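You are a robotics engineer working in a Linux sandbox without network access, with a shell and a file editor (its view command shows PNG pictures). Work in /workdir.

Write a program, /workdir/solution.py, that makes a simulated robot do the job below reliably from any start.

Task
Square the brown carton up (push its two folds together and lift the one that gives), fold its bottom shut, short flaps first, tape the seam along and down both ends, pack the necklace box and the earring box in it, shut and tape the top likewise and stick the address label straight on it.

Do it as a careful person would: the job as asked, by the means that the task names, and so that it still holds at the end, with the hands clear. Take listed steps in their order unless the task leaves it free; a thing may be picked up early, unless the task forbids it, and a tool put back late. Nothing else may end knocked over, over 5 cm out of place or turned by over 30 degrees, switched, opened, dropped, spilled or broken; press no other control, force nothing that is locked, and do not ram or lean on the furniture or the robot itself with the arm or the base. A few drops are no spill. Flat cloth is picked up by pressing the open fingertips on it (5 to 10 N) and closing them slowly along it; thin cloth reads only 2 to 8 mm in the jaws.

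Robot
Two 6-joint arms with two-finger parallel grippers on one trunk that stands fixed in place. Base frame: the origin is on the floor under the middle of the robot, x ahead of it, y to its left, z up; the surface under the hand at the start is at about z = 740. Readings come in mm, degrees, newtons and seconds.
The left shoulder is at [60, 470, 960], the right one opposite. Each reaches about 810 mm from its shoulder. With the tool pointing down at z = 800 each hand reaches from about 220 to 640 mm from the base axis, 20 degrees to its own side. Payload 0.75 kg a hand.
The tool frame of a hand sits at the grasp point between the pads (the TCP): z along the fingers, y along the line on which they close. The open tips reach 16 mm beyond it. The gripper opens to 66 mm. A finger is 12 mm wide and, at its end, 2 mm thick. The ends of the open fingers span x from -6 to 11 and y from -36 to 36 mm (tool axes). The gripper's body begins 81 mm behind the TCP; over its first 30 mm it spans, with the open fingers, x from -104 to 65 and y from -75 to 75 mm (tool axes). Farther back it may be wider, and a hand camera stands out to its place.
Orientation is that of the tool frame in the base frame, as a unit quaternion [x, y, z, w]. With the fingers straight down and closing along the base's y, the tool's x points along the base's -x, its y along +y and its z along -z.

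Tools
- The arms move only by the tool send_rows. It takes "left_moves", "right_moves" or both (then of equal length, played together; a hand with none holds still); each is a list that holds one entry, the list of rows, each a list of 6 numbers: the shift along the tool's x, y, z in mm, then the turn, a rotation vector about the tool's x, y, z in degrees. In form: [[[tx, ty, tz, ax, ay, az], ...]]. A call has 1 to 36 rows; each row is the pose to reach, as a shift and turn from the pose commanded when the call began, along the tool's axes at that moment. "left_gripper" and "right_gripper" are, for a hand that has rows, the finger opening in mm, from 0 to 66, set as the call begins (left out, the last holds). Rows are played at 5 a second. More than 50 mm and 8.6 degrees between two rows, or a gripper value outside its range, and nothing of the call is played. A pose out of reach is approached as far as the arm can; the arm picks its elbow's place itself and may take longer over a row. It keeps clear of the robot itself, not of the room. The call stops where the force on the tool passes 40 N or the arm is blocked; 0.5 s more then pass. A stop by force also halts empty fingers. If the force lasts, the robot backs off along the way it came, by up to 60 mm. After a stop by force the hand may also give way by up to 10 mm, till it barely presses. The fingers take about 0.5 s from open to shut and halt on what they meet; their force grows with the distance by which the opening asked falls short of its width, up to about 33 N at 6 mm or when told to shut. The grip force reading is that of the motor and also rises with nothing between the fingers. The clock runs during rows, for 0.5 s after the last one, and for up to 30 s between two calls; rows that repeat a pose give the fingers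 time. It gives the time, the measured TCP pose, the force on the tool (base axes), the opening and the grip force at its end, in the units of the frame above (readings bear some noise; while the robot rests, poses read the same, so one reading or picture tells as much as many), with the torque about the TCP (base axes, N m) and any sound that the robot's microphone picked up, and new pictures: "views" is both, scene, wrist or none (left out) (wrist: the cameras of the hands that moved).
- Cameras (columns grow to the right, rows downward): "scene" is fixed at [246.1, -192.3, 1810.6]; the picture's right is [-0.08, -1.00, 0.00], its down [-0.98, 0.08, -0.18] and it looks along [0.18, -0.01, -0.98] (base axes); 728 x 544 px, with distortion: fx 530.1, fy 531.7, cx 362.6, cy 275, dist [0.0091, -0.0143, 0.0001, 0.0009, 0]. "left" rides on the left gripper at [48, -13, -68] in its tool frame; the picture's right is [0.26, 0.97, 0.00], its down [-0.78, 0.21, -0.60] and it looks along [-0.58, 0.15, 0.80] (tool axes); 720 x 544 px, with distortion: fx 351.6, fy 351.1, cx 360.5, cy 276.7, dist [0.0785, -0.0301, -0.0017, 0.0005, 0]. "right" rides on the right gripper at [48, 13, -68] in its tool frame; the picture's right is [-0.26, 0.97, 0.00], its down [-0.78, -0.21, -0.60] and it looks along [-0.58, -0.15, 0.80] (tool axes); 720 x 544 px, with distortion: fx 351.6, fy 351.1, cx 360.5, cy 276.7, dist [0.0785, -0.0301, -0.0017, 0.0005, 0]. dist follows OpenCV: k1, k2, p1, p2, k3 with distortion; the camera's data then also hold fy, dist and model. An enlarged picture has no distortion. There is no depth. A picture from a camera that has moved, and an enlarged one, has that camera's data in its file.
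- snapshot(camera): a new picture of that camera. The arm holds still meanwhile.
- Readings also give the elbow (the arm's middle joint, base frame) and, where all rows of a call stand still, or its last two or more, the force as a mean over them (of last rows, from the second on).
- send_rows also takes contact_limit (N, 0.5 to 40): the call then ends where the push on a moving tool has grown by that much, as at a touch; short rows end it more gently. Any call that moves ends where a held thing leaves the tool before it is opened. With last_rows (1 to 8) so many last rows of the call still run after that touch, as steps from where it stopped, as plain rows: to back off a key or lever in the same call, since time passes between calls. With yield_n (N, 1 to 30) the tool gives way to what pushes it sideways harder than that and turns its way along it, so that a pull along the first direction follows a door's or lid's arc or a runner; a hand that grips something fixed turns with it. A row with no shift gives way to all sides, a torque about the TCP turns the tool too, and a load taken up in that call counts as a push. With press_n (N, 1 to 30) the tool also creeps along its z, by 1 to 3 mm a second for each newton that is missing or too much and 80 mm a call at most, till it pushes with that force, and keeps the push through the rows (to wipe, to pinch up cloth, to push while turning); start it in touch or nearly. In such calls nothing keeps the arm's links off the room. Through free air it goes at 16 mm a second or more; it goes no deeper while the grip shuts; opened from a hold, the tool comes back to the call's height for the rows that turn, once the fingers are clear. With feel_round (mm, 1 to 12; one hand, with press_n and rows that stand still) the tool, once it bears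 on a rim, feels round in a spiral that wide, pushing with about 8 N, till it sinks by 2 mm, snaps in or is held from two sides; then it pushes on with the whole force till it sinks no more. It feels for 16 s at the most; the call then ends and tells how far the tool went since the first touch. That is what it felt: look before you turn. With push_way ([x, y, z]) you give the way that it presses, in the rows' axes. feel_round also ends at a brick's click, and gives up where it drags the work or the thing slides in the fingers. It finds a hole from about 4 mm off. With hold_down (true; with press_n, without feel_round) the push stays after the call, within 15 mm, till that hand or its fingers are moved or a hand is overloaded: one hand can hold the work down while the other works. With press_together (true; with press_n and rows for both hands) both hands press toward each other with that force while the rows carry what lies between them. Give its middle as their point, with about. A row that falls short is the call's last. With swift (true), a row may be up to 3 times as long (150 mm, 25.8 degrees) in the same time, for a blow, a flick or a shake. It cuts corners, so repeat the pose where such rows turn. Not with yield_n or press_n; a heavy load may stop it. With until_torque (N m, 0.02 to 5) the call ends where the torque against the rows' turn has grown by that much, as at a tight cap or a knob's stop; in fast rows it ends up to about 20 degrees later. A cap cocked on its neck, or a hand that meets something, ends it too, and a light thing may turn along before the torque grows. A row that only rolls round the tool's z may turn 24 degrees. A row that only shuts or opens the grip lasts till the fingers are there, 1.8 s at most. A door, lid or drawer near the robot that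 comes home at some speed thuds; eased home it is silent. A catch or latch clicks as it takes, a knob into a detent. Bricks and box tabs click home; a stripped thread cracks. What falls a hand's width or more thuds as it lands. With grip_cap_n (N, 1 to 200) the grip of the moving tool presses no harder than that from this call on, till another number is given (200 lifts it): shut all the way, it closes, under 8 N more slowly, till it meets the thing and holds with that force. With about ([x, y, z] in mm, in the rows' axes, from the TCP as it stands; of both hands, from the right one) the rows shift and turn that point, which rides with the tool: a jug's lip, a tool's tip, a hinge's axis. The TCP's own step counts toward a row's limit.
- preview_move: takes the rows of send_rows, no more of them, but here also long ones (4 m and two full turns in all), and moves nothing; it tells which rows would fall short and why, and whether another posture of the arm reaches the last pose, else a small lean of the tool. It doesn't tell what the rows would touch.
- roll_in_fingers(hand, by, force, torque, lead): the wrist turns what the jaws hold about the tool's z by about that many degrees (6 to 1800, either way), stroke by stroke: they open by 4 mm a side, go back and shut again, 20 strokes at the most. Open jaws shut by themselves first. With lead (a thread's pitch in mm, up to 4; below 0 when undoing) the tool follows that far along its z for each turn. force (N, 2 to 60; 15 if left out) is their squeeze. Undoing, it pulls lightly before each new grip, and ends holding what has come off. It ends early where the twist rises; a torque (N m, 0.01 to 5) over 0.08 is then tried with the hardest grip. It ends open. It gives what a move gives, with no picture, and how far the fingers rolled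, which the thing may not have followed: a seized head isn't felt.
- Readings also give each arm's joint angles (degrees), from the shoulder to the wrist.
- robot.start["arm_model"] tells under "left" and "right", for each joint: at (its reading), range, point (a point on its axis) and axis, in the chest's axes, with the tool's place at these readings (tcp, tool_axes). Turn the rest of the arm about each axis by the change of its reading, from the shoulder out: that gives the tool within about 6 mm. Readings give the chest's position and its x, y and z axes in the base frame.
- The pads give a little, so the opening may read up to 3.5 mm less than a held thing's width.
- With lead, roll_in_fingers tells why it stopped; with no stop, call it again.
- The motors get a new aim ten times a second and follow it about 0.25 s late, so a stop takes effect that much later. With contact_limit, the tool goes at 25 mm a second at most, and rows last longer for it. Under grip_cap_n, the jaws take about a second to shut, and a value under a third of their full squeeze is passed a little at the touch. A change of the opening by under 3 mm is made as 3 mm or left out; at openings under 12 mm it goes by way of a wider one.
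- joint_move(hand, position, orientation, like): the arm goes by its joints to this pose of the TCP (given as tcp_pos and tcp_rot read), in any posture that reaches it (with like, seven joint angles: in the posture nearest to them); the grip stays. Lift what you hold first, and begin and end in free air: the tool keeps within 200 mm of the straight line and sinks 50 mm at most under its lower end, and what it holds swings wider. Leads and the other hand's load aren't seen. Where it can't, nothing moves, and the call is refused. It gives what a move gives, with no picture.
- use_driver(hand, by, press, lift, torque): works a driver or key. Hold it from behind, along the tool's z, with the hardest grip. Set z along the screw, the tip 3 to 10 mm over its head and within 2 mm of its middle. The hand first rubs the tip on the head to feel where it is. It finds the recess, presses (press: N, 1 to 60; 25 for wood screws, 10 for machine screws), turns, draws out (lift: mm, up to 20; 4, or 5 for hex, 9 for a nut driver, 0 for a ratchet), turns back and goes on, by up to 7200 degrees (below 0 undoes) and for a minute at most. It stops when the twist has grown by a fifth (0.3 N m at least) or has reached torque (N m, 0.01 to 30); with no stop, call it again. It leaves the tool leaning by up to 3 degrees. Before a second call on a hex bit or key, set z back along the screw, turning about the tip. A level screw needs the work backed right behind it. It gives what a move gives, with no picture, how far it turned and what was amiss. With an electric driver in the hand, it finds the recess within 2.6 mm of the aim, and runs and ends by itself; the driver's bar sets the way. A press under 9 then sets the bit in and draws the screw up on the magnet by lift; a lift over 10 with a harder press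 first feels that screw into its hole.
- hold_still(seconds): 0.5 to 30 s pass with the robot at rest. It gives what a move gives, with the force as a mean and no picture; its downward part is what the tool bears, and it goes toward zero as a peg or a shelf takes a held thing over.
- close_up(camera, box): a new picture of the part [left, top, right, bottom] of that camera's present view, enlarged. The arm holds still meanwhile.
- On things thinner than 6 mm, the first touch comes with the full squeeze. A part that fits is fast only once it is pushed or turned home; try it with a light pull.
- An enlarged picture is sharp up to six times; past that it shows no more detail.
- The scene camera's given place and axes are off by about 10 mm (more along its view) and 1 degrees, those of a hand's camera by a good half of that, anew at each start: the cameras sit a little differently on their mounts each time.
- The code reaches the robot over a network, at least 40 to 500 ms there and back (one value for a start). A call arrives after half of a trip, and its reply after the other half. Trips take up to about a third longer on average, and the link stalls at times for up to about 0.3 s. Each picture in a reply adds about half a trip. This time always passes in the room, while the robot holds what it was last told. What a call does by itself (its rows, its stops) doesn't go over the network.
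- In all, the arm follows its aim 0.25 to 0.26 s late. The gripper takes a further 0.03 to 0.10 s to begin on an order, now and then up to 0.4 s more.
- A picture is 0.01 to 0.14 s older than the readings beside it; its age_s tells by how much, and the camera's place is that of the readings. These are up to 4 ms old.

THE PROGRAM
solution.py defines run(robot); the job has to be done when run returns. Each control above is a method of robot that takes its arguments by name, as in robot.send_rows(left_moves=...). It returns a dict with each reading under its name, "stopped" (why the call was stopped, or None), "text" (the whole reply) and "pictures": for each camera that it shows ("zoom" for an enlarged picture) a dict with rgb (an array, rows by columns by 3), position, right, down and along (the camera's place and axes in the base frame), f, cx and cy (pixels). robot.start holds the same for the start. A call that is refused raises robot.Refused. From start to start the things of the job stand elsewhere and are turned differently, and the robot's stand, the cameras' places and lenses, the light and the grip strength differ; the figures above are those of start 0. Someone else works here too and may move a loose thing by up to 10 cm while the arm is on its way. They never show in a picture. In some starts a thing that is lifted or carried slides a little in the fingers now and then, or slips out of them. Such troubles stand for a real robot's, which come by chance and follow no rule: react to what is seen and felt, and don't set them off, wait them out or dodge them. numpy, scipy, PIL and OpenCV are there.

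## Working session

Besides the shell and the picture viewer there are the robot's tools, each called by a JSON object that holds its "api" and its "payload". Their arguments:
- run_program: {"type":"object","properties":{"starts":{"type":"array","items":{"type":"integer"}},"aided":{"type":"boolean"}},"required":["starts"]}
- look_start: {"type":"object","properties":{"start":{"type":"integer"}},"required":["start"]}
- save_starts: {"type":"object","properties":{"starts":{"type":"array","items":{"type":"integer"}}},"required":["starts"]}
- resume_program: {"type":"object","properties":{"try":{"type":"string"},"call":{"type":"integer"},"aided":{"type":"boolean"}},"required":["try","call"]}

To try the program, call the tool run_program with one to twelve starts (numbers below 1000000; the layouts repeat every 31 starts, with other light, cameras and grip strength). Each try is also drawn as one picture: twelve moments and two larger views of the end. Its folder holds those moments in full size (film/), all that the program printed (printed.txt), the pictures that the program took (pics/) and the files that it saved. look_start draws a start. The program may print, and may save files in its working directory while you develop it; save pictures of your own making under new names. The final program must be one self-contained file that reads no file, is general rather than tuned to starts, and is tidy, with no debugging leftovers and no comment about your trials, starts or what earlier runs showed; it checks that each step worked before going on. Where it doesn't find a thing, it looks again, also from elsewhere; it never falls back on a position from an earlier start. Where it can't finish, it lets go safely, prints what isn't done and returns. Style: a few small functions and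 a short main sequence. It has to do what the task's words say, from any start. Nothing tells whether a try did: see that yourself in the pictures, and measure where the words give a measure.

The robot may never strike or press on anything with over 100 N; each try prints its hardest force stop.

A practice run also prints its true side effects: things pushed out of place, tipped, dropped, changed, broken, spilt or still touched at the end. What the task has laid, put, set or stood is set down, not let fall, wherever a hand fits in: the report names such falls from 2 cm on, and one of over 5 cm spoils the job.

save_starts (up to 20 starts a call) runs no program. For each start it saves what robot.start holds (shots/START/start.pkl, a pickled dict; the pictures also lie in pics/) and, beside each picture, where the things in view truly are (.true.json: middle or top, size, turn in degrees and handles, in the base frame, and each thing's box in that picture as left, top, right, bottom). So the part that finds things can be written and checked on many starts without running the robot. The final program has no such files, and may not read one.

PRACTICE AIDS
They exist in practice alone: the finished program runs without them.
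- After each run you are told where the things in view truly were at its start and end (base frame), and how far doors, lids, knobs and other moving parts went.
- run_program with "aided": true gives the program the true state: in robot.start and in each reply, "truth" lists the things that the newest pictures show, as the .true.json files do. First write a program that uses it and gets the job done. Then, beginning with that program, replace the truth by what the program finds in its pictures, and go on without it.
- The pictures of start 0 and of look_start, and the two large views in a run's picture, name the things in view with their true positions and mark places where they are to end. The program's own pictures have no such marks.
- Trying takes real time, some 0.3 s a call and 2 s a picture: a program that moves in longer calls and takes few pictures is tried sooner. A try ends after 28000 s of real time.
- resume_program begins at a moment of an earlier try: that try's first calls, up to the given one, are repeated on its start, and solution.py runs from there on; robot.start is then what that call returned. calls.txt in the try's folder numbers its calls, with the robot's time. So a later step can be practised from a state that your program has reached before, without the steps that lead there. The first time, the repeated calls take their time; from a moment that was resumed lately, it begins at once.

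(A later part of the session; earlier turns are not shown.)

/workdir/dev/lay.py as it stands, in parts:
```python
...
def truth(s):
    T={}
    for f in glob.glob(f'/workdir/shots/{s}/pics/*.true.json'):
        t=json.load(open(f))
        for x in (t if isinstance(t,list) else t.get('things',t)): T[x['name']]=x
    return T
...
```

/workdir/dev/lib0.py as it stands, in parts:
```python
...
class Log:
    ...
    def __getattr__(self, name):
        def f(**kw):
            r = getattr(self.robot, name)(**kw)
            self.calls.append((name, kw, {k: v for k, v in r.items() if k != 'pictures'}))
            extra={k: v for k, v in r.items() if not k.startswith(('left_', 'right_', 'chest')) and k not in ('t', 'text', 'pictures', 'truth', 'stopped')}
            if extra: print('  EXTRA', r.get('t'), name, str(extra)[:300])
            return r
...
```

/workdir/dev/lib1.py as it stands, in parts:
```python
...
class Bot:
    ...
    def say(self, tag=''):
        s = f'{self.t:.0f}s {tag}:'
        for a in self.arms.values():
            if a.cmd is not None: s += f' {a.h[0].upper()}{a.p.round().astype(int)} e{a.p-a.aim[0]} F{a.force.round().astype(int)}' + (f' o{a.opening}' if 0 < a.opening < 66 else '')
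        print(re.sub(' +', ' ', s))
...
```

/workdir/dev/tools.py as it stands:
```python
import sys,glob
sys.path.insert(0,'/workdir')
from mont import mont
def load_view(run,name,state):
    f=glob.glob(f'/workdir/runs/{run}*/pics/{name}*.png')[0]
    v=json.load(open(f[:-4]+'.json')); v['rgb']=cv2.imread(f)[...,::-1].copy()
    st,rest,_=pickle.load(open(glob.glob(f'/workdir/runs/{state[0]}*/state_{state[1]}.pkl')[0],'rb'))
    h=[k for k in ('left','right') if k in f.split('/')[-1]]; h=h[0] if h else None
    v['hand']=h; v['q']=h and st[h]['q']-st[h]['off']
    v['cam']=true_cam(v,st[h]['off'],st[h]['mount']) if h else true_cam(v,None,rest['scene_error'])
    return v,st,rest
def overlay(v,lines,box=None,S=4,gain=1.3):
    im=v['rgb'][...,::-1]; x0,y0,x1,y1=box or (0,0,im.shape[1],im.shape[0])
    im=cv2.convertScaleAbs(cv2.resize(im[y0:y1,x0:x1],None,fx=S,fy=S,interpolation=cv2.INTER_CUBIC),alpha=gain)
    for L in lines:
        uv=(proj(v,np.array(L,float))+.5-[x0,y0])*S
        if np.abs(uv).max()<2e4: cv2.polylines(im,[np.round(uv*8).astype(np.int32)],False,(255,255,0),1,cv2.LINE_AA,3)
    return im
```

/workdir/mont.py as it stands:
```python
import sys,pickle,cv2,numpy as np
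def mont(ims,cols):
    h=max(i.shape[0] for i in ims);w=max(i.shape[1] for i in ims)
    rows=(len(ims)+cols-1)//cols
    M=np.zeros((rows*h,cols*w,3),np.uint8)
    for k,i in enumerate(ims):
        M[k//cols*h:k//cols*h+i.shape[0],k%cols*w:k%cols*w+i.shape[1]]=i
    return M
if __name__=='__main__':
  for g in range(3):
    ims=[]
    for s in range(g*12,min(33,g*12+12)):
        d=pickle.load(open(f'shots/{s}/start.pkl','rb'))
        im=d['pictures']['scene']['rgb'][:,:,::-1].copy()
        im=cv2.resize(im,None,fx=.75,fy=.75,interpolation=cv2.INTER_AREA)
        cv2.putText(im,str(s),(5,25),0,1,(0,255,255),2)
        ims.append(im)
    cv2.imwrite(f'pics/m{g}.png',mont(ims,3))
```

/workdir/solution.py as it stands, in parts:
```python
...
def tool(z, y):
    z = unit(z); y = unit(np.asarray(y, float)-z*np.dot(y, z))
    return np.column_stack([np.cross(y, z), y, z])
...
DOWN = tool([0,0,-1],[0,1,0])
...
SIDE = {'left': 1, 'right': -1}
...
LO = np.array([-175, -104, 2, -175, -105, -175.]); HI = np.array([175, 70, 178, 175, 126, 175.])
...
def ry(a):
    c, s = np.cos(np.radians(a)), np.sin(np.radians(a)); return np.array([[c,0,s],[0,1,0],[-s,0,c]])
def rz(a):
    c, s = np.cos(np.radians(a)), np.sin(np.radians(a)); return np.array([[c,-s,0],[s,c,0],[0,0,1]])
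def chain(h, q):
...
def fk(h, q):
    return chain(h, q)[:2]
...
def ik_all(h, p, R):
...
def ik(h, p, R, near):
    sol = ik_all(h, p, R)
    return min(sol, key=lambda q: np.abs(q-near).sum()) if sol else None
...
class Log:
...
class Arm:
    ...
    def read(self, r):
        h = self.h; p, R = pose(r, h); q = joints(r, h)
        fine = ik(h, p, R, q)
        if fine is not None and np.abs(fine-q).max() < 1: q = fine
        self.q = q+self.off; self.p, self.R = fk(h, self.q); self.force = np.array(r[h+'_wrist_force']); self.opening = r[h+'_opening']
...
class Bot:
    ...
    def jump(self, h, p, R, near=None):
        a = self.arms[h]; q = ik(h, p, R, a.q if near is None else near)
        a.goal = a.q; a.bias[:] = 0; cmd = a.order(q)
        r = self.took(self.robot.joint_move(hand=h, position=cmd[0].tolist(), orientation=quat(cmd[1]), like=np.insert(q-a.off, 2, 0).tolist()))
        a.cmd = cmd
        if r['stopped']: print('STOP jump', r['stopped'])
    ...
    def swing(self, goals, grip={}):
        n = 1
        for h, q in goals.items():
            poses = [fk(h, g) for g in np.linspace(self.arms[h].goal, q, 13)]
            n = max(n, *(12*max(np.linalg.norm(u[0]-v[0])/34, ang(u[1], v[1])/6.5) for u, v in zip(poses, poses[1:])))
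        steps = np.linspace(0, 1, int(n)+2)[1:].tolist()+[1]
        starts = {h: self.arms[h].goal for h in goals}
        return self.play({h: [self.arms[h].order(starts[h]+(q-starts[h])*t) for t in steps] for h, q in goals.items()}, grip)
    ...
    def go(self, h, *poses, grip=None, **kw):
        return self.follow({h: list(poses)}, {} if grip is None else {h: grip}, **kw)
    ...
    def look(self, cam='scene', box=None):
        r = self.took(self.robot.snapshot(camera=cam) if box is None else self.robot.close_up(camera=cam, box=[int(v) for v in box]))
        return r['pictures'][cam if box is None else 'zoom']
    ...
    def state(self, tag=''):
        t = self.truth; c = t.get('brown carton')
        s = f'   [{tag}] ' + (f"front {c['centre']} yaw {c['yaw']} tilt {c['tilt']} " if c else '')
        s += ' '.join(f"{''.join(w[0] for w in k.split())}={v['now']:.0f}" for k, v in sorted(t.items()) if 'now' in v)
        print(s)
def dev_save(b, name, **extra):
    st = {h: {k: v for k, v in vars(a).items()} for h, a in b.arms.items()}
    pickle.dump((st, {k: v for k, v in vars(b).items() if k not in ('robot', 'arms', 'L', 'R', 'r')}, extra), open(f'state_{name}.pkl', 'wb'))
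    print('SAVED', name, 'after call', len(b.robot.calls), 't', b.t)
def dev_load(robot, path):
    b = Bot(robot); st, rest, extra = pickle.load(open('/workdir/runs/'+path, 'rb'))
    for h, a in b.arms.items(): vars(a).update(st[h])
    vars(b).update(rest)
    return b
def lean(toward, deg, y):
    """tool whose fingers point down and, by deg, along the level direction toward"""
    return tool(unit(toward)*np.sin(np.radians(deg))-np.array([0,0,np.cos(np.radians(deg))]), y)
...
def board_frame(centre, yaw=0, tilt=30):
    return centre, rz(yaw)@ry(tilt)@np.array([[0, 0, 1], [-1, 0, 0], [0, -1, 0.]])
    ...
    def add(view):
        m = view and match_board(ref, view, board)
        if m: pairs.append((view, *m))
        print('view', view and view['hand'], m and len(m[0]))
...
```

{"api": "resume_program", "payload": {"try": "023_start7", "call": 53, "aided": true}}

```text
start 7: the program ran to its end; ended at 202 s after 34 calls; force stops 0; side effects: carton left bottom is still touched; tape gun is still touched; picture: runs/026_start7/film.png
truly, at the start (base frame, mm): brown carton middle [415.0, -60.0, 742.0], turned -89.0 degrees; necklace box middle [366.0, 119.0, 755.0], turned -120.0 degrees; brown carton inside top [371.0, -61.0, 818.0], turned -89.0 degrees; earring box middle [341.0, 282.0, 757.0], turned -69.0 degrees; address label middle [501.0, 226.0, 815.0], turned -122.0 degrees; label feeder middle [533.0, 206.0, 777.0], turned -122.0 degrees; brown carton left bottom flap middle [330.0, -32.0, 748.0], turned to 0.0 degrees (shut 90.0, open 0.0); brown carton front bottom flap middle [327.0, -62.0, 742.0], turned to 0.0 degrees (shut 90.0, open 0.0); brown carton left wall middle [415.0, -30.0, 748.0], turned to 2.0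 degrees (shut 90.0, open 0.0); brown carton back bottom flap middle [330.0, -212.0, 751.0], turned to 0.0 degrees (shut 90.0, open 0.0); brown carton back wall middle [419.0, -210.0, 751.0], turned to 178.0 degrees (shut 90.0, open 0.0); brown carton left top flap middle [500.0, -28.0, 748.0], turned to 0.0 degrees (shut 90.0, open 0.0); brown carton front top flap middle [504.0, -58.0, 742.0], turned to 0.0 degrees (shut 90.0, open 0.0); brown carton back top flap middle [508.0, -208.0, 751.0], turned to 0.0 degrees (shut 90.0, open 0.0); duster middle [336.0, 502.0, 760.0], its own corners [[322.0, 521.0, 741.0], [285.0, 430.0, 746.0], [390.0, 440.0, 741.0], [392.0, 612.0, 741.0]], 18% lying open
truly, at the end (base frame, mm): brown carton middle [420.0, -67.0, 742.0], turned -88.0 degrees; necklace box middle [366.0, 119.0, 755.0], turned -120.0 degrees; brown carton inside top [375.0, -68.0, 819.0], turned -88.0 degrees; earring box middle [341.0, 282.0, 757.0], turned -69.0 degrees; address label middle [501.0, 226.0, 815.0], turned -122.0 degrees; brown carton left bottom flap middle [334.0, -39.0, 748.0], turned to 0.5 degrees (shut 90.0, open 0.0); brown carton front bottom flap middle [331.0, -69.0, 742.0], turned to -0.0 degrees (shut 90.0, open 0.0); brown carton left wall middle [419.0, -37.0, 748.0], turned to 2.0 degrees (shut 90.0, open 0.0); red tape gun middle [502.0, -239.0, 926.0], turned 92.0 degrees; brown carton left top flap middle [504.0, -34.0, 748.0], turned to 0.0 degrees (shut 90.0, open 0.0); brown carton front top flap middle [509.0, -64.0, 742.0], turned to 0.0 degrees (shut 90.0, open 0.0); brown carton back bottom flap middle [335.0, -219.0, 751.0], turned to 0.0 degrees (shut 90.0, open 0.0); brown carton back wall middle [424.0, -216.0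, 751.0], turned to 178.0 degrees (shut 90.0, open 0.0); brown carton back top flap middle [513.0, -214.0, 751.0], turned to 0.5 degrees (shut 90.0, open 0.0); label feeder middle [533.0, 206.0, 777.0], turned -122.0 degrees; carton leaflet middle [731.0, -118.0, 873.0], turned -83.0 degrees
truly, parts that move: brown carton left bottom flap turns from 90 (shut) to 0 (open) degrees: 0 at the start, 0 to 0.5 on the way, 0.5 at the end; brown carton front bottom flap turns from 90 (shut) to 0 (open) degrees: 0 at the start, 0 to 0 on the way, -0 at the end; brown carton left wall turns from 90 (shut) to 0 (open) degrees: 2 at the start, 2 to 2 on the way, 2 at the end; brown carton back bottom flap turns from 90 (shut) to 0 (open) degrees: 0 at the start, 0 to 0 on the way, 0 at the end; brown carton back wall turns from 90 (shut) to 0 (open) degrees: 178 at the start, 178 to 178 on the way, 178 at the end; brown carton left top flap turns from 90 (shut) to 0 (open) degrees: 0 at the start, 0 to 0 on the way, 0 at the end; brown carton front top flap turns from 90 (shut) to 0 (open) degrees: 0 at the start, 0 to 0 on the way, 0 at the end; brown carton back top flap turns from 90 (shut) to 0 (open) degrees: 0 at the start, 0 to 0.5 on the way, 0.5 at the end
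0.0, -260.0]}
  EXTRA 156.7 send_rows {"right joints allow a turn about the tool's z of": [80.0, -270.0]}
  EXTRA 159.3 send_rows {"right joints allow a turn about the tool's z of": [50.0, -290.0]}
  EXTRA 160.6 send_rows {"right joints allow a turn about the tool's z of": [50.0, -290.0]}
  EXTRA 163.7 send_rows {"right joints allow a turn about the tool's z of": [70.0, -290.0]}

  EXTRA None snapshot {'taken': ''}
hard roller [ 419.4 -186.9  765.8] F [7. 9. 4.] e [1. 3. 6.] []
    in-hand [68. 28. 70.] [75.   7.6 65.7] []
  EXTRA 166.3 send_rows {"right joints allow a turn about the tool's z of": [110.0, -240.0]}
  EXTRA 169.6 send_rows {"right joints allow a turn about the tool's z of": [110.0, -230.0]}
  EXTRA 171.8 send_rows {"right joints allow a turn about the tool's z of": [110.0, -240.0]}
  EXTRA 173.0 send_rows {"right joints allow a turn about the tool's z of": [110.0, -240.0]}
  EXTRA 176.2 send_rows {"right joints allow a turn about the tool's z of": [100.0, -240.0]}

  EXTRA None snapshot {'taken': ''}
tail roller [ 418.6 -279.1  764.9] F [ 7. 15. -4.] e [ 0. -1. -3.] []
    in-hand [68. 17. 71.] [75.  -3.6 66.1] []
  EXTRA 178.5 send_rows {"right joints allow a turn about the tool's z of": [100.0, -240.0]}
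  EXTRA 181.7 send_rows {"right joints allow a turn about the tool's z of": [70.0, -270.0]}
  EXTRA 183.9 send_rows {"right joints allow a turn about the tool's z of": [60.0, -290.0]}
  EXTRA 185.1 send_rows {"right joints allow a turn about the tool's z of": [60.0, -290.0]}
  EXTRA 188.3 send_rows {"right joints allow a turn about the tool's z of": [60.0, -290.0]}

  EXTRA None snapshot {'taken': ''}
leftwall roller [ 439.6 -116.   765.4] F [7. 9. 1.] e [0. 1. 6.] []
    in-hand [70. 21. 72.] [75.3  0.5 65.8] []
  EXTRA 190.7 send_rows {"right joints allow a turn about the tool's z of": [80.0, -270.0]}
  EXTRA 192.2 send_rows {"right joints allow a turn about the tool's z of": [100.0, -240.0]}
  EXTRA 194.4 send_rows {"right joints allow a turn about the tool's z of": [90.0, -270.0]}
  EXTRA 195.6 send_rows {"right joints allow a turn about the tool's z of": [90.0, -270.0]}
  EXTRA 198.8 send_rows {"right joints allow a turn about the tool's z of": [160.0, -220.0]}

  EXTRA None snapshot {'taken': ''}
flap roller [ 506.  -211.2  765. ] F [11.  5.  2.] e [1. 0. 5.] []
    in-hand [71. 20. 72.] [75.6  0.2 65.4] []
  EXTRA 201.1 send_rows {"right joints allow a turn about the tool's z of": [150.0, -210.0]}
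  EXTRA None snapshot {'taken': ''}
```

```bash
cd /workdir && ./show 026 -6: 3 0.66
```

```text
6 pictures
```

View /workdir/pics/a.png

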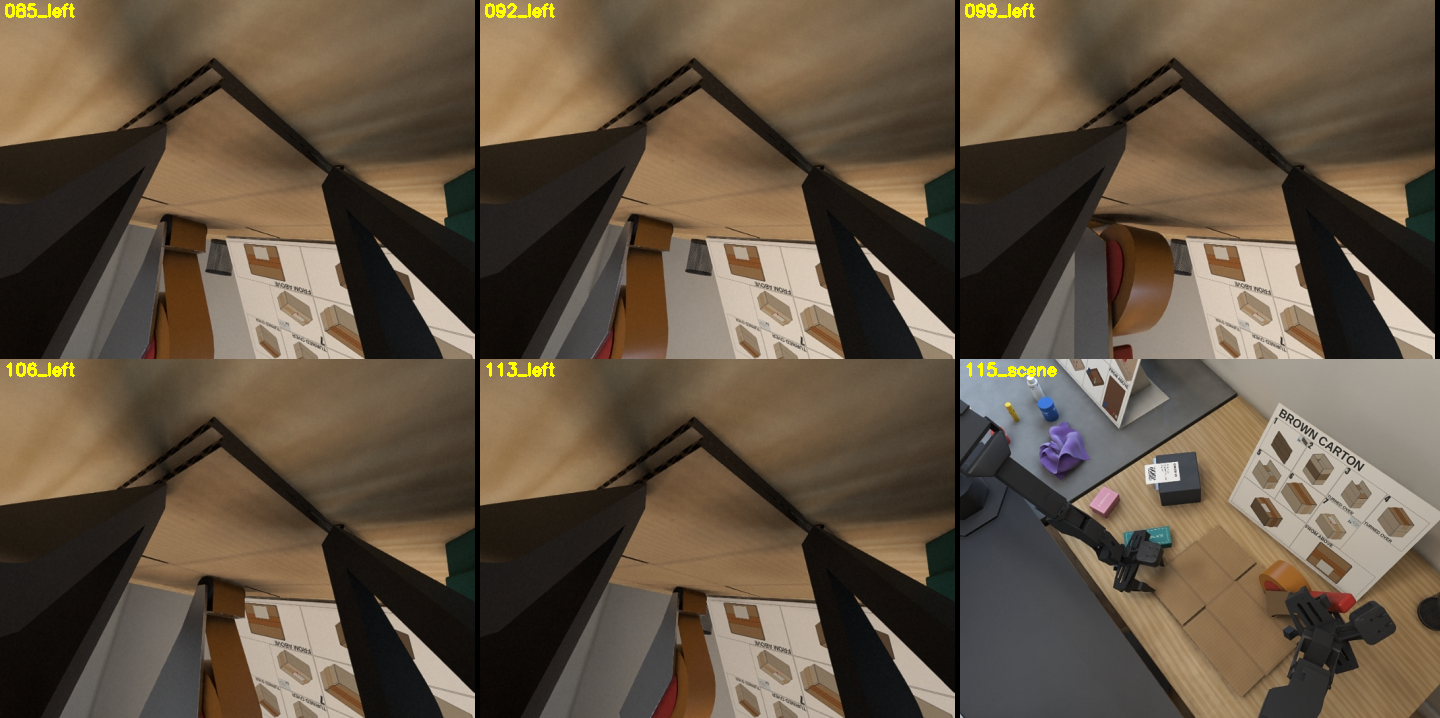

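```bash
cd /workdir && grep -v "allow a turn\|taken" runs/026_start7/printed.txt | head -30 | cut -c1-200; sed -i "s/if not k.startswith(('left_', 'right_', 'chest')) and k not in ('t', /if not k.startswith(('left', 'right', 'chest')) and k not in ('taken', 't', /" dev/lib0.py
```

```text
 [61.0, -468.8, 1265.9]
chest position: [-0.0, 0.2, 960.1]
chest axes: [[1.0, 0.0, 0.0003], [0.0, 1.0, -0.0001], [-0.0003, 0.0001, 1.0]]
back roller [ 423.8 -161.6  765.8] F [-6. -7.  4.] e [2. 0. 5.] []
    in-hand [70. 21. 73.] [74.7 -0.8 66.5] []

hard roller [ 419.4 -186.9  765.8] F [7. 9. 4.] e [1. 3. 6.] []
    in-hand [68. 28. 70.] [75.   7.6 65.7] []

tail roller [ 418.6 -279.1  764.9] F [ 7. 15. -4.] e [ 0. -1. -3.] []
    in-hand [68. 17. 71.] [75.  -3.6 66.1] []

leftwall roller [ 439.6 -116.   765.4] F [7. 9. 1.] e [0. 1. 6.] []
    in-hand [70. 21. 72.] [75.3  0.5 65.8] []

flap roller [ 506.  -211.2  765. ] F [11.  5.  2.] e [1. 0. 5.] []
    in-hand [71. 20. 72.] [75.6  0.2 65.4] []
```

```bash
cd /workdir && cat > dev/col.py <<'E'
import itertools
class Box:
    def __init__(self, centre, R, size):
        self.c, self.R, self.half = np.asarray(centre, float), R, np.asarray(size, float)/2
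    def moved(self, p, R):
        return Box(p+R@self.c, R@self.R, self.half*2)
    def skin(self, step=12):
        g = np.stack(np.meshgrid(*[np.linspace(-1, 1, int(2*a/step)+2) for a in self.half]), -1).reshape(-1, 3)
        return self.c+(g[np.abs(g).max(1) > .999]*self.half)@self.R.T
def span(lo, hi):
    return Box(np.add(lo, hi)/2, np.eye(3), np.abs(np.subtract(hi, lo)))
def rod(a, b, width):
    return Box((a+b)/2, tool(b-a, [.1, .2, 1]), (width, width, np.linalg.norm(b-a)))
BODY = [span((-22, -75, -103), (22, 75, -81)), span((-104, -22, -111), (-22, 22, -96)), span((-125, -22, -145), (-22, 22, -111)),
        span((22, -24, -92), (65, 24, -66)), span((-32, -32, -200), (32, 32, -103))]
BODY_SKIN = np.vstack([box.skin(14) for box in BODY])
FINGER = np.vstack([np.linspace(np.add(a, np.subtract(b, a)*t), np.add(c, np.subtract(d, c)*t), 8) for t in (0, .5, 1)
                    for a, b, c, d in (((-1, 0, 16), (9, 0, 16), (-34, 4, -62), (31, 4, -62)), ((-1, 2, 16), (9, 2, 16), (-34, 33, -62), (31, 33, -62)))])
def hull(h, q, opening):
    """Balls that cover the hand and the arm. The fingertips may touch, so theirs have a radius below zero."""
    p, R, _, pts = chain(h, q)
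    finger = FINGER+[0, opening/2, 0]; slack = -18*np.clip((finger[:, 2]+50)/66, 0, 1)
    arm = np.vstack([np.linspace(pts[3], pts[2], 9), np.linspace(pts[2], pts[1], 7)[1:5]])
    hand = p+np.vstack([finger, finger*[1, -1, 1], BODY_SKIN])@R.T
    return np.vstack([hand, arm]), np.r_[slack, slack, np.zeros(len(BODY_SKIN)), np.full(len(arm), 42)]
def arm_boxes(h, q, opening):
    p, R, _, pts = chain(h, q); w = opening/2
    fingers = [span((-34, -w-33, -81), (31, w+33, -25)), span((-17, -w-17, -25), (20, w+17, 16))]
    return [box.moved(p, R) for box in BODY+fingers]+[rod(pts[3], pts[2], 76), rod(pts[2], pts[1], 80)]
def gaps(P, radii, boxes):
    R = np.hstack([b.R for b in boxes]); shift = np.concatenate([b.c@b.R for b in boxes]); half = np.concatenate([b.half for b in boxes])
    d = (np.abs(P@R-shift)-half).reshape(len(P), -1, 3); out = np.maximum(d, 0)
    depth = np.minimum(np.maximum(np.maximum(d[..., 0], d[..., 1]), d[..., 2]), 0)
    return (np.sqrt(np.einsum('ijk,ijk->ij', out, out))+depth-radii[:, None]).min(0)
def clearance(h, q, opening, boxes, load=None):
    P, radii = hull(h, q, opening)
    if load is not None:
        p, R = fk(h, q); P = np.vstack([P, p+load@R.T]); radii = np.r_[radii, np.zeros(len(load))]
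    return gaps(P, radii, boxes).min()
def joint_margin(q):
    return min((q-LO).min(), (HI-q).min(), q[2]-12)
def trace(h, poses, q):
    qs = []
    for p, R in poses:
        q = ik(h, p, R, q)
        if q is None or joint_margin(q) < 2 or abs(q[4]) < 7 or (qs and np.abs(q-qs[-1]).max() > 65): return None
        qs.append(q)
    return qs
def rate(h, poses, opening, rooms, bar=-99, load=None, enough=30):
    """The best way of the arm through these poses: its score and its joint angles."""
    best = (bar, None)
    for first in ik_all(h, *poses[0]):
        qs = trace(h, poses, first)
        if qs is None: continue
        cost = max(max(0, 20-joint_margin(q))*.6+max(0, 25-abs(q[4]))*.5 for q in qs)+.03*np.abs(np.diff(qs, axis=0)).sum()+.02*abs(first[3])
        score = enough-cost
        for q, room in list(zip(qs, rooms))[::-1]:
            if score <= best[0]: break
            score = min(score, clearance(h, q, opening, room, load)-cost)
        if score > best[0]: best = (score, qs)
    return best
def choose(h, options, opening, rooms, load=None):
    """options: key -> poses. Gives the key, the poses and the joint angles of the one with most room."""
    best = (-25, None, None)
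    for key, poses in options.items():
        score, qs = rate(h, poses, opening, rooms if isinstance(rooms[0], list) else [rooms]*len(poses), best[0], load)
        if qs: best = (score, key, qs)
    if best[1] is None: raise RuntimeError(f'the {h} hand has no way')
    print('   choose', h, np.round(best[1], 1), 'score', round(best[0]), best[2][0].round(), best[2][-1].round())
    return best[1], options[best[1]], best[2]
def line_gap(h, a, b, opening, boxes, load, bar=-99):
    n = int(np.abs(b-a)@[10, 9, 7, 3.5, 3.5, 2.5]/30)+2; worst = 99
    for t in sorted(np.linspace(0, 1, n), key=lambda t: abs(t-.5)):
        worst = min(worst, clearance(h, a+(b-a)*t, opening, boxes, load))
        if worst <= bar: break
    return worst
def route(h, a, b, opening, boxes, load=None):
    """Joint angles to pass on a free way from a to b."""
    need = min(22, *(clearance(h, q, opening, boxes, load)-3 for q in (a, b)))
    def raised(q, dz):
        p, R = fk(h, q); up = ik(h, p+dz*Z, R, q)
        return up if up is not None and joint_margin(up) > 2 and np.abs(up-q).max() < 60 else np.clip(q-[0, dz/8, 0, 0, 0, 0], LO+2, HI-2)
    rng = np.random.default_rng(0)
    tries = [[]]+[[raised(q, dz) for q in qs] for dz in (60, 130, 220) for qs in ((a,), (b,), (a, b))]
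    tries += [[np.clip(q+rng.normal(size=6)*[20, 15, 20, 15, 20, 15]-[0, 20, 0, 0, 0, 0], LO+3, HI-3) for q in (a, b)] for _ in range(120)]
    for via in tries:
        way = [a, *via, b]
        if all(line_gap(h, u, v, opening, boxes, load, need) > need for u, v in zip(way, way[1:])): return way[1:]
    raise RuntimeError(f'the {h} arm has no free way')
def other(h): return 'left' if h == 'right' else 'right'
def around(b, h, boxes):
    a = b.arms[other(h)]
    return boxes+arm_boxes(a.h, a.goal, a.opening)
def travel(b, h, q, boxes, grip=None, load=None):
    a = b.arms[h]
    for via in route(h, a.goal, q, max(a.opening, grip or 0), around(b, h, boxes), load):
        b.swing({h: via}, {} if grip is None else {h: grip})
    if np.abs(a.q-q).max() > 12: print('POSTURE', a.q, q); b.jump(h, *fk(h, q), q)
def aimed(heading, dip, roll=0):
    """Tool that points along heading, dipped; without roll it closes level and its block is up."""
    return rz(heading)@ry(dip-90)@DOWN@rz(roll)
def finger_at(P, R, y=0):
    return np.asarray(P, float)-R@[4, y, 16], R

LONG, WIDE, TALL, FLAP, CARD = 210, 150, 101, 75, 3.5
class Carton:
    """Squared carton: x along the seam, z out of the end whose flaps are in work, the origin in its middle."""
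    def __init__(self, centre, R):
        self.c, self.R = np.asarray(centre, float), R
    def at(self, x, y, z):
        return self.c+self.R@[x, y, z]
    def flap(self, side, end, angle):
        """Middle of the hinge, way to the free edge and outward normal. side: 0, 2 short flaps; 1, 3 long ones."""
        out = rz(90*side)@X; short = side % 2 == 0; s, c = np.sin(np.radians(angle)), np.cos(np.radians(angle))
        hinge = out*(LONG if short else WIDE)/2+Z*end*(TALL/2-CARD*short)
        return self.at(*hinge), self.R@(Z*end*c-out*s), self.R@(Z*end*s+out*c)
    def boxes(self, upper=(0, 0, 0, 0), lower=(0, 0, 0, 0)):
        parts = []
        for side in range(4):
            out = rz(90*side)@X; deep, wide = (LONG, WIDE) if side % 2 == 0 else (WIDE, LONG)
            parts.append(Box(self.at(*out*(deep+CARD)/2), self.R@rz(90*side), (CARD, wide, TALL)))
            for end, angles in ((1, upper), (-1, lower)):
                if angles[side] is None: continue
                hinge, way, normal = self.flap(side, end, angles[side])
                parts.append(Box(hinge+way*FLAP/2+normal*CARD/2, np.column_stack([normal, np.cross(way, normal), way]), (CARD, wide, FLAP)))
        return parts
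def dev_room(truth):
    room = [span((250, -700, 660), (1100, 1000, 740)), span((-400, -650, 633), (175, 650, 835))]
    for n in ('necklace box', 'earring box', 'label feeder', 'red tape gun'):
        if n in truth: t = truth[n]; room.append(Box(t['centre'], rz(t['yaw']), t['size']))
    if 'carton leaflet' in truth:
        t = truth['carton leaflet']; o, B = board_frame(np.array(t['centre']), t['yaw']+90); room.append(Box(o, B, (420, 301, 10)))
    return room
TRUTH7 = {'necklace box': dict(centre=[426, 289, 755], size=[50, 120, 30], yaw=180), 'earring box': dict(centre=[341, 282, 757], size=[50, 70, 34], yaw=-69),
          'label feeder': dict(centre=[533, 206, 777], size=[120, 118, 75], yaw=-122), 'red tape gun': dict(centre=[424, -465, 769], size=[307, 125, 58], yaw=16),
          'carton leaflet': dict(centre=[731, -118, 873], yaw=-83)}
def over(yaw): return rz(yaw)@DOWN
E
cat > dev/e13.py <<'E'
def tuck_options(c, side, angles, turn):
    opts = {}
    for h0, h1, dip, roll, drop, r in itertools.product((40, 60), (-10, 5, 20, 35), (15, 25, 35), (-90, -60, -30, 30, 60, 90), (0, 20, 35), (38, 52)):
        poses = []
        for a in angles:
            hinge, way, normal = c.flap(side, 1, a)
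            poses.append(finger_at(hinge+way*r+normal*(CARD+2)-drop*Z, aimed(turn*np.interp(a, [0, angles[-1]], [h0, h1]), dip, roll)))
        opts[h0, h1, dip, roll, drop, r] = poses
    return opts
def plan_tuck(b, h, c, side, room, base, top):
    angles = [-20, 0, 30, 60, 90, top]
    def st(a): u = list(base); u[side] = max(a, 0); return u
    rooms = [room+c.boxes(st(a)) for a in angles]
    if b: rooms = [around(b, h, r) for r in rooms]
    return choose(h, tuck_options(c, side, angles, -SIDE[h]), 0, rooms)
C7 = Carton((416, -62, 818.5), rz(-89)@np.column_stack([X, Z, -Y]))
def run(robot):
    robot=Log(robot); b=dev_load(robot,'019_start7/state_up.pkl')
    o=np.array([416,-61,740.]); C=rz(-89); ex,ey=C[:,0],C[:,1]
    P=lambda x,y,z:o+C@[x,y,z]
    RL=lean(ex,42,ex); RR=lean(-ex,27,-ex)
    tl=lambda x,z,y=0:(P(x,-30+y,z)-RL@[4,0,16],RL)
    tr=lambda x,z,y=0:(P(x,-30+y,z)-RR@[4,-33,16],RR)
    def arc(th,down): return tr(105+(150-down)*np.cos(np.radians(th)),3.5+(150-down)*np.sin(np.radians(th)))
    def rep(t): b.look(); b.state(t)
    room=dev_room(TRUTH7); c=C7
    b.go('right',arc(89,6)); b.go('left',tl(-130,10),tl(-160,70))
    _,poses,qs=plan_tuck(b,'left',c,2,room,[0]*4,120)
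    travel(b,'left',qs[0],room+c.boxes(),0)
    b.go('left',*poses[1:5],speed=10); rep('90'); b.go('left',poses[3],poses[2],poses[1],speed=10); rep('free')
    b.go('left',*poses[2:],speed=10); rep('120'); b.go('left',*poses[-2::-1],speed=10); rep('free'); b.look('left')
    p,R=arc(89,6); b.go('right',(p+30*Z,R),(p+[0,-60,80],R),speed=8); rep('let go')
    dev_save(b,'lock')
E
./mk e13; cat > /tmp/t.py <<'E'
exec(open('/workdir/solution.py').read())
t=time.time(); print(np.linalg.det(C7.R))
plan_tuck(None,'left',C7,2,dev_room(TRUTH7),[0]*4,120); plan_tuck(None,'right',C7,0,dev_room(TRUTH7),[0,0,60,0],120); print(time.time()-t,len(BODY_SKIN))
E
python3 /tmp/t.py
```

```text
1.0
   choose left [60 35 25 60 35 38] score 5 [ 55.  36. 130.  -6. -51. -58.] [ 66.  43. 109.  44. -42. -81.]
   choose right [ 60  35  25 -60  35  38] score 4 [ 33.  34. 147. -26. -66. -60.] [ 55.  35. 133.  22. -54. -65.]
9.324949502944946 636
```

{"api": "resume_program", "payload": {"try": "019_start7", "call": 65, "aided": true}}

```text
start 7: the program ran to its end; ended at 207 s after 16 calls; force stops 0; side effects: none; picture: runs/027_start7/film.png
truly, at the start (base frame, mm): brown carton middle [415.0, -60.0, 742.0], turned -89.0 degrees; necklace box middle [366.0, 119.0, 755.0], turned -120.0 degrees; brown carton inside top [371.0, -61.0, 818.0], turned -89.0 degrees; earring box middle [341.0, 282.0, 757.0], turned -69.0 degrees; address label middle [501.0, 226.0, 815.0], turned -122.0 degrees; label feeder middle [533.0, 206.0, 777.0], turned -122.0 degrees; brown carton left bottom flap middle [330.0, -32.0, 748.0], turned to 0.0 degrees (shut 90.0, open 0.0); brown carton front bottom flap middle [327.0, -62.0, 742.0], turned to 0.0 degrees (shut 90.0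, open 0.0); brown carton left wall middle [415.0, -30.0, 748.0], turned to 2.0 degrees (shut 90.0, open 0.0); brown carton back bottom flap middle [330.0, -212.0, 751.0], turned to 0.0 degrees (shut 90.0, open 0.0); brown carton back wall middle [419.0, -210.0, 751.0], turned to 178.0 degrees (shut 90.0, open 0.0); brown carton left top flap middle [500.0, -28.0, 748.0], turned to 0.0 degrees (shut 90.0, open 0.0); brown carton front top flap middle [504.0, -58.0, 742.0], turned to 0.0 degrees (shut 90.0, open 0.0); brown carton back top flap middle [508.0, -208.0, 751.0], turned to 0.0 degrees (shut 90.0, open 0.0); duster middle [336.0, 502.0, 760.0], its own corners [[322.0, 521.0, 741.0], [285.0, 430.0, 746.0], [390.0, 440.0, 741.0], [392.0, 612.0, 741.0]], 18% lying open
truly, at the end (base frame, mm): brown carton middle [464.0, -42.0, 745.0], turned -111.0 degrees; necklace box middle [426.0, 289.0, 755.0], turned 180.0 degrees; earring box middle [341.0, 282.0, 757.0], turned -69.0 degrees; address label middle [501.0, 226.0, 815.0], turned -122.0 degrees; brown carton left bottom flap middle [412.0, 49.0, 814.0], turned to 16.6 degrees (shut 90.0, open 0.0); brown carton front bottom flap middle [381.0, -11.0, 744.0], turned to -4.6 degrees (shut 90.0, open 0.0); brown carton back wall middle [446.0, -100.0, 886.0], turned to 113.7 degrees (shut 90.0, open 0.0); brown carton back bottom flap middle [363.0, -68.0, 888.0], turned to 0.0 degrees (shut 90.0, open 0.0); brown carton left wall middle [493.0, 29.0, 816.0], turned to 66.3 degrees (shut 90.0, open 0.0); brown carton right wall middle [417.0, -171.0, 815.0], turned to 66.3 degrees (shut 90.0, open 0.0); brown carton back top flap middle [529.0, -131.0, 884.0], turned to 0.0 degrees (shut 90.0, open 0.0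); brown carton right bottom flap middle [338.0, -140.0, 816.0], turned to -0.0 degrees (shut 90.0, open 0.0); brown carton right top flap middle [496.0, -201.0, 812.0], turned to -0.0 degrees (shut 90.0, open 0.0); label feeder middle [533.0, 206.0, 777.0], turned -122.0 degrees; brown carton left top flap middle [572.0, -2.0, 814.0], turned to 0.6 degrees (shut 90.0, open 0.0); red tape gun middle [424.0, -465.0, 769.0], turned 16.0 degrees
truly, parts that move: brown carton left bottom flap turns from 90 (shut) to 0 (open) degrees: 0 at the start, 0 to 43.4 on the way, 16.6 at the end; brown carton front bottom flap turns from 90 (shut) to 0 (open) degrees: 0 at the start, -4.6 to 0.2 on the way, -4.6 at the end; brown carton left wall turns from 90 (shut) to 0 (open) degrees: 2 at the start, 2 to 94.7 on the way, 66.3 at the end; brown carton back bottom flap turns from 90 (shut) to 0 (open) degrees: 0 at the start, 0 to 0 on the way, 0 at the end; brown carton back wall turns from 90 (shut) to 0 (open) degrees: 178 at the start, 85.3 to 178 on the way, 113.7 at the end; brown carton left top flap turns from 90 (shut) to 0 (open) degrees: 0 at the start, 0 to 0.6 on the way, 0.6 at the end; brown carton front top flap turns from 90 (shut) to 0 (open) degrees: 0 at the start, 0 to 0 on the way, 0 at the end; brown carton back top flap turns from 90 (shut) to 0 (open) degrees: 0 at the start, 0 to 0 on the way, 0 at the end
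   choose left [60 35 25 60 35 38] score 5 [ 55.  36. 130.  -6. -51. -58.] [ 66.  43. 109.  44. -42. -81.]
   [90] front [443.0, -78.0, 742.0] yaw -102.0 tilt 0 bbf=0 btf=0 bw=87 fbf=0 lbf=43 ltf=0 lw=93 rbf=-0 rtf=-0 rw=93
   [free] front [444.0, -79.0, 742.0] yaw -103.0 tilt 0 bbf=0 btf=0 bw=86 fbf=0 lbf=19 ltf=0 lw=94 rbf=-0 rtf=-0 rw=94
   [120] front [454.0, -88.0, 742.0] yaw -110.0 tilt 0 bbf=0 btf=0 bw=85 fbf=0 lbf=16 ltf=0 lw=95 rbf=-0 rtf=-0 rw=95
   [free] front [454.0, -88.0, 742.0] yaw -110.0 tilt 0 bbf=0 btf=0 bw=85 fbf=0 lbf=16 ltf=0 lw=95 rbf=-0 rtf=-0 rw=95
   [let go] front [464.0, -42.0, 745.0] yaw -111.0 tilt 1 bbf=0 btf=0 bw=114 fbf=-5 lbf=17 ltf=1 lw=66 rbf=-0 rtf=-0 rw=66
SAVED lock after call 16 t 206.1
```

```bash
cd /workdir && ./show 027 -6: 3 0.66
```

```text
6 pictures
```

View /workdir/pics/a.png

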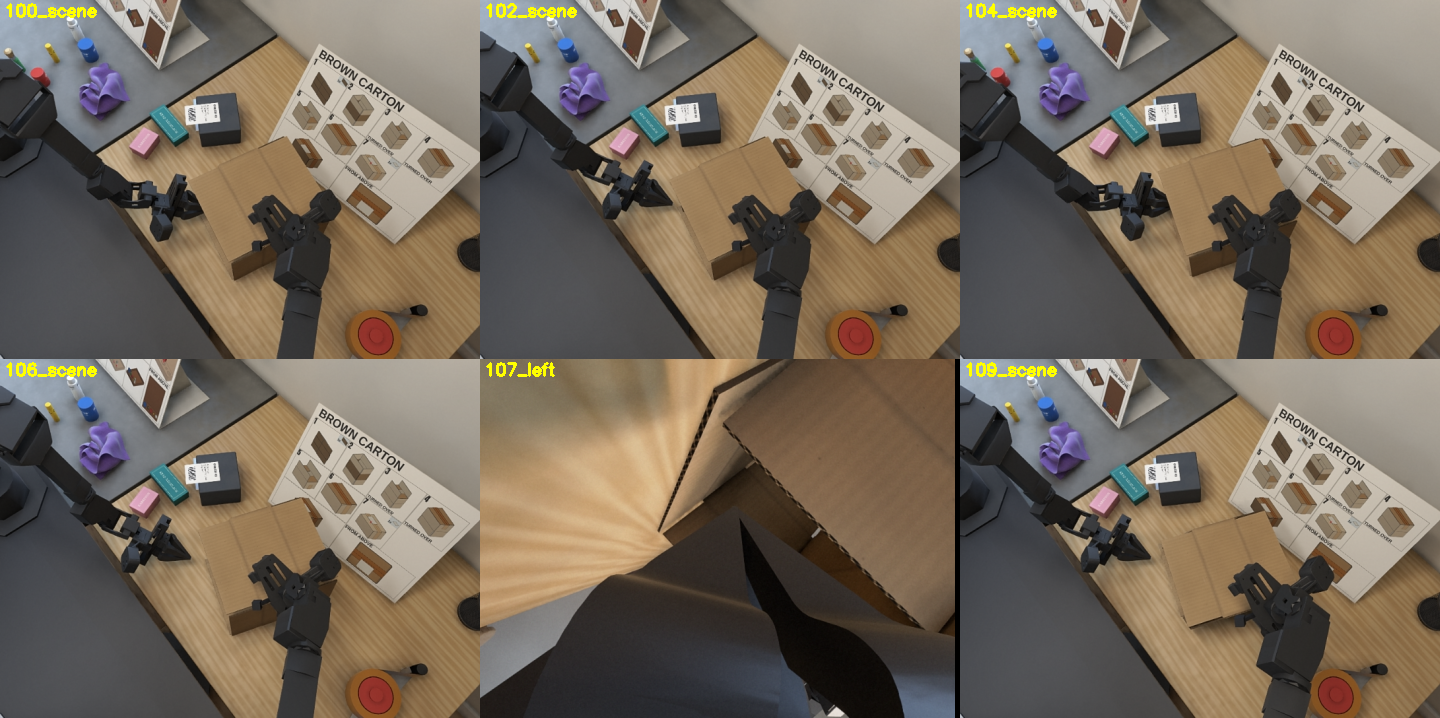

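```bash
cd /workdir
python3 - <<'E'
s=open('dev/e13.py').read()
i=s.index("    _,poses,qs=plan_tuck(b,'left'")
s=s[:i]+'''    top=c.at(-15,75+CARD,0)
    opts={(hd,dip,roll):[finger_at(top+z*Z,aimed(hd,dip,roll)) for z in (40,0)] for hd in (-90,-70,-50) for dip in (40,55,70) for roll in (0,90,-90)}
    _,poses,qs=choose('left',opts,0,around(b,'left',room+c.boxes()))
    travel(b,'left',qs[0],room+c.boxes(),0); b.go('left',poses[1],speed=10); b.go('left',(poses[1][0]-9*Z,poses[1][1]),speed=4)
    p,R=arc(89,6); b.go('right',(p+30*Z,R),(p+[0,-60,60],R),speed=8); rep('held'); b.say()
    dev_save(b,'held')
    key,poses,qs=plan_tuck(b,'right',c,0,room,[0]*4,120)
    h0,h1,dip,roll,drop,r=key
    def at(a):
        hinge,way,normal=c.flap(0,1,a)
        return finger_at(hinge+way*r+normal*(CARD+2)-drop*Z,aimed(np.interp(a,[0,120,150],[h0,h1,h1-15]),dip,roll))
    travel(b,'right',qs[0],room+c.boxes(),0)
    for top,back in ((30,-10),(60,0),(90,20),(120,40),(145,50)):
        b.go('right',*[at(a) for a in np.linspace(back-10,top,6)],speed=10); rep(top); b.go('right',*[at(a) for a in np.linspace(top,back,6)],speed=10); rep('free')
    b.robot.hold_still(seconds=20); rep('later')
    b.look('right')
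    dev_save(b,'lock')
'''
open('dev/e13.py','w').write(s)
E
./mk e13
```

```text
(no output)
```

{"api": "resume_program", "payload": {"try": "019_start7", "call": 65, "aided": true}}

```text
start 7: the program ran to its end; ended at 252 s after 34 calls; force stops 0; side effects: none; picture: runs/028_start7/film.png
truly, at the start (base frame, mm): brown carton middle [415.0, -60.0, 742.0], turned -89.0 degrees; necklace box middle [366.0, 119.0, 755.0], turned -120.0 degrees; brown carton inside top [371.0, -61.0, 818.0], turned -89.0 degrees; earring box middle [341.0, 282.0, 757.0], turned -69.0 degrees; address label middle [501.0, 226.0, 815.0], turned -122.0 degrees; label feeder middle [533.0, 206.0, 777.0], turned -122.0 degrees; brown carton left bottom flap middle [330.0, -32.0, 748.0], turned to 0.0 degrees (shut 90.0, open 0.0); brown carton front bottom flap middle [327.0, -62.0, 742.0], turned to 0.0 degrees (shut 90.0, open 0.0); brown carton left wall middle [415.0, -30.0, 748.0], turned to 2.0 degrees (shut 90.0, open 0.0); brown carton back bottom flap middle [330.0, -212.0, 751.0], turned to 0.0 degrees (shut 90.0, open 0.0); brown carton back wall middle [419.0, -210.0, 751.0], turned to 178.0 degrees (shut 90.0, open 0.0); brown carton left top flap middle [500.0, -28.0, 748.0], turned to 0.0 degrees (shut 90.0, open 0.0); brown carton front top flap middle [504.0, -58.0, 742.0], turned to 0.0 degrees (shut 90.0, open 0.0); brown carton back top flap middle [508.0, -208.0, 751.0], turned to 0.0 degrees (shut 90.0, open 0.0); duster middle [336.0, 502.0, 760.0], its own corners [[322.0, 521.0, 741.0], [285.0, 430.0, 746.0], [390.0, 440.0, 741.0], [392.0, 612.0, 741.0]], 18% lying open
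truly, at the end (base frame, mm): brown carton middle [468.0, 37.0, 742.0], turned -105.0 degrees; necklace box middle [426.0, 289.0, 755.0], turned 180.0 degrees; address label middle [501.0, 226.0, 815.0], turned -122.0 degrees; brown carton right bottom flap middle [344.0, -97.0, 794.0], turned to 1.4 degrees (shut 90.0, open 0.0); brown carton back wall middle [440.0, -70.0, 848.0], turned to 137.1 degrees (shut 90.0, open 0.0); brown carton back bottom flap middle [354.0, -47.0, 848.0], turned to 0.0 degrees (shut 90.0, open 0.0); brown carton right wall middle [426.0, -119.0, 793.0], turned to 42.9 degrees (shut 90.0, open 0.0); brown carton back top flap middle [525.0, -93.0, 848.0], turned to 0.0 degrees (shut 90.0, open 0.0); brown carton right top flap middle [508.0, -141.0, 793.0], turned to -0.0 degrees (shut 90.0, open 0.0); brown carton left wall middle [481.0, 86.0, 796.0], turned to 42.9 degrees (shut 90.0, open 0.0); brown carton left bottom flap middle [399.0, 108.0, 796.0], turned to 0.0 degrees (shut 90.0, open 0.0); brown carton front bottom flap middle [382.0, 60.0, 742.0], turned to 0.1 degrees (shut 90.0, open 0.0); brown carton left top flap middle [563.0, 64.0, 796.0], turned to 0.0 degrees (shut 90.0, open 0.0); brown carton front top flap middle [554.0, 14.0, 742.0], turned to 0.1 degrees (shut 90.0, open 0.0); label feeder middle [533.0, 206.0, 777.0], turned -122.0 degrees; red tape gun middle [424.0, -465.0, 769.0], turned 16.0 degrees
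truly, parts that move: brown carton left bottom flap turns from 90 (shut) to 0 (open) degrees: 0 at the start, 0 to 0 on the way, 0 at the end; brown carton front bottom flap turns from 90 (shut) to 0 (open) degrees: 0 at the start, 0 to 0.1 on the way, 0.1 at the end; brown carton left wall turns from 90 (shut) to 0 (open) degrees: 2 at the start, 2 to 92 on the way, 42.9 at the end; brown carton back bottom flap turns from 90 (shut) to 0 (open) degrees: 0 at the start, 0 to 0 on the way, 0 at the end; brown carton back wall turns from 90 (shut) to 0 (open) degrees: 178 at the start, 88 to 178 on the way, 137.1 at the end; brown carton left top flap turns from 90 (shut) to 0 (open) degrees: 0 at the start, 0 to 0 on the way, 0 at the end; brown carton front top flap turns from 90 (shut) to 0 (open) degrees: 0 at the start, 0 to 0.1 on the way, 0.1 at the end; brown carton back top flap turns from 90 (shut) to 0 (open) degrees: 0 at the start, 0 to 0 on the way, 0 at the end
   choose left [-50  55   0] score 17 [57. 33. 69. -6. 43. 10.] [57. 35. 73. -6. 37. 11.]
   [held] front [418.0, -62.0, 742.0] yaw -89.0 tilt 0 bbf=0 btf=0 bw=90 fbf=0 lbf=0 ltf=0 lw=90 rbf=-0 rtf=-0 rw=90
189s : L[411 -49 915] e[-1.2 -6.1 11.3] F[ 1 -2 10] R[ 390 -205 976] e[-1.6 1.4 -1.2] F[12 7 -1]
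SAVED held after call 9 t 189.0
   choose right [ 60  35  25 -60  35  38] score 4 [ 33.  34. 147. -26. -66. -60.] [ 55.  35. 133.  22. -54. -65.]
   [30] front [418.0, -42.0, 742.0] yaw -92.0 tilt 0 bbf=0 btf=0 bw=98 fbf=0 ftf=0 lbf=0 ltf=0 lw=82 rbf=3 rtf=-0 rw=82
   [free] front [418.0, -40.0, 742.0] yaw -93.0 tilt 0 bbf=0 btf=0 bw=99 fbf=0 lbf=0 ltf=0 lw=81 rbf=1 rtf=-0 rw=81
   [60] front [440.0, 5.0, 742.0] yaw -103.0 tilt 0 bbf=0 btf=0 bw=130 fbf=0 ftf=0 lbf=0 ltf=0 lw=50 rbf=2 rtf=-0 rw=50
   [free] front [440.0, 5.0, 742.0] yaw -103.0 tilt 0 bbf=0 btf=0 bw=137 fbf=0 ftf=0 lbf=0 ltf=0 lw=43 rbf=1 rtf=-0 rw=43
   [90] front [465.0, 34.0, 742.0] yaw -105.0 tilt 0 bbf=0 btf=0 bw=136 fbf=0 ftf=0 lbf=0 ltf=0 lw=44 rbf=1 rtf=-0 rw=44
   [free] front [465.0, 34.0, 742.0] yaw -105.0 tilt 0 bbf=0 btf=0 bw=137 fbf=0 ftf=0 lbf=0 ltf=0 lw=43 rbf=1 rtf=-0 rw=43
   [120] front [468.0, 37.0, 742.0] yaw -105.0 tilt 0 bbf=0 btf=0 bw=135 fbf=0 ftf=0 lbf=0 ltf=0 lw=45 rbf=1 rtf=-0 rw=45
   [free] front [468.0, 37.0, 742.0] yaw -105.0 tilt 0 bbf=0 btf=0 bw=137 fbf=0 ftf=0 lbf=0 ltf=0 lw=43 rbf=1 rtf=-0 rw=43
   [145] front [469.0, 36.0, 742.0] yaw -104.0 tilt 0 bbf=0 btf=0 bw=133 fbf=0 ftf=0 lbf=0 ltf=0 lw=47 rbf=1 rtf=-0 rw=47
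   [free] front [468.0, 37.0, 742.0] yaw -105.0 tilt 0 bbf=0 btf=0 bw=137 fbf=0 ftf=0 lbf=0 ltf=0 lw=43 rbf=1 rtf=-0 rw=43
   [later] front [468.0, 37.0, 742.0] yaw -105.0 tilt 0 bbf=0 btf=0 bw=137 fbf=0 ftf=0 lbf=0 ltf=0 lw=43 rbf=1 rtf=-0 rw=43
SAVED lock after call 34 t 230.4
```

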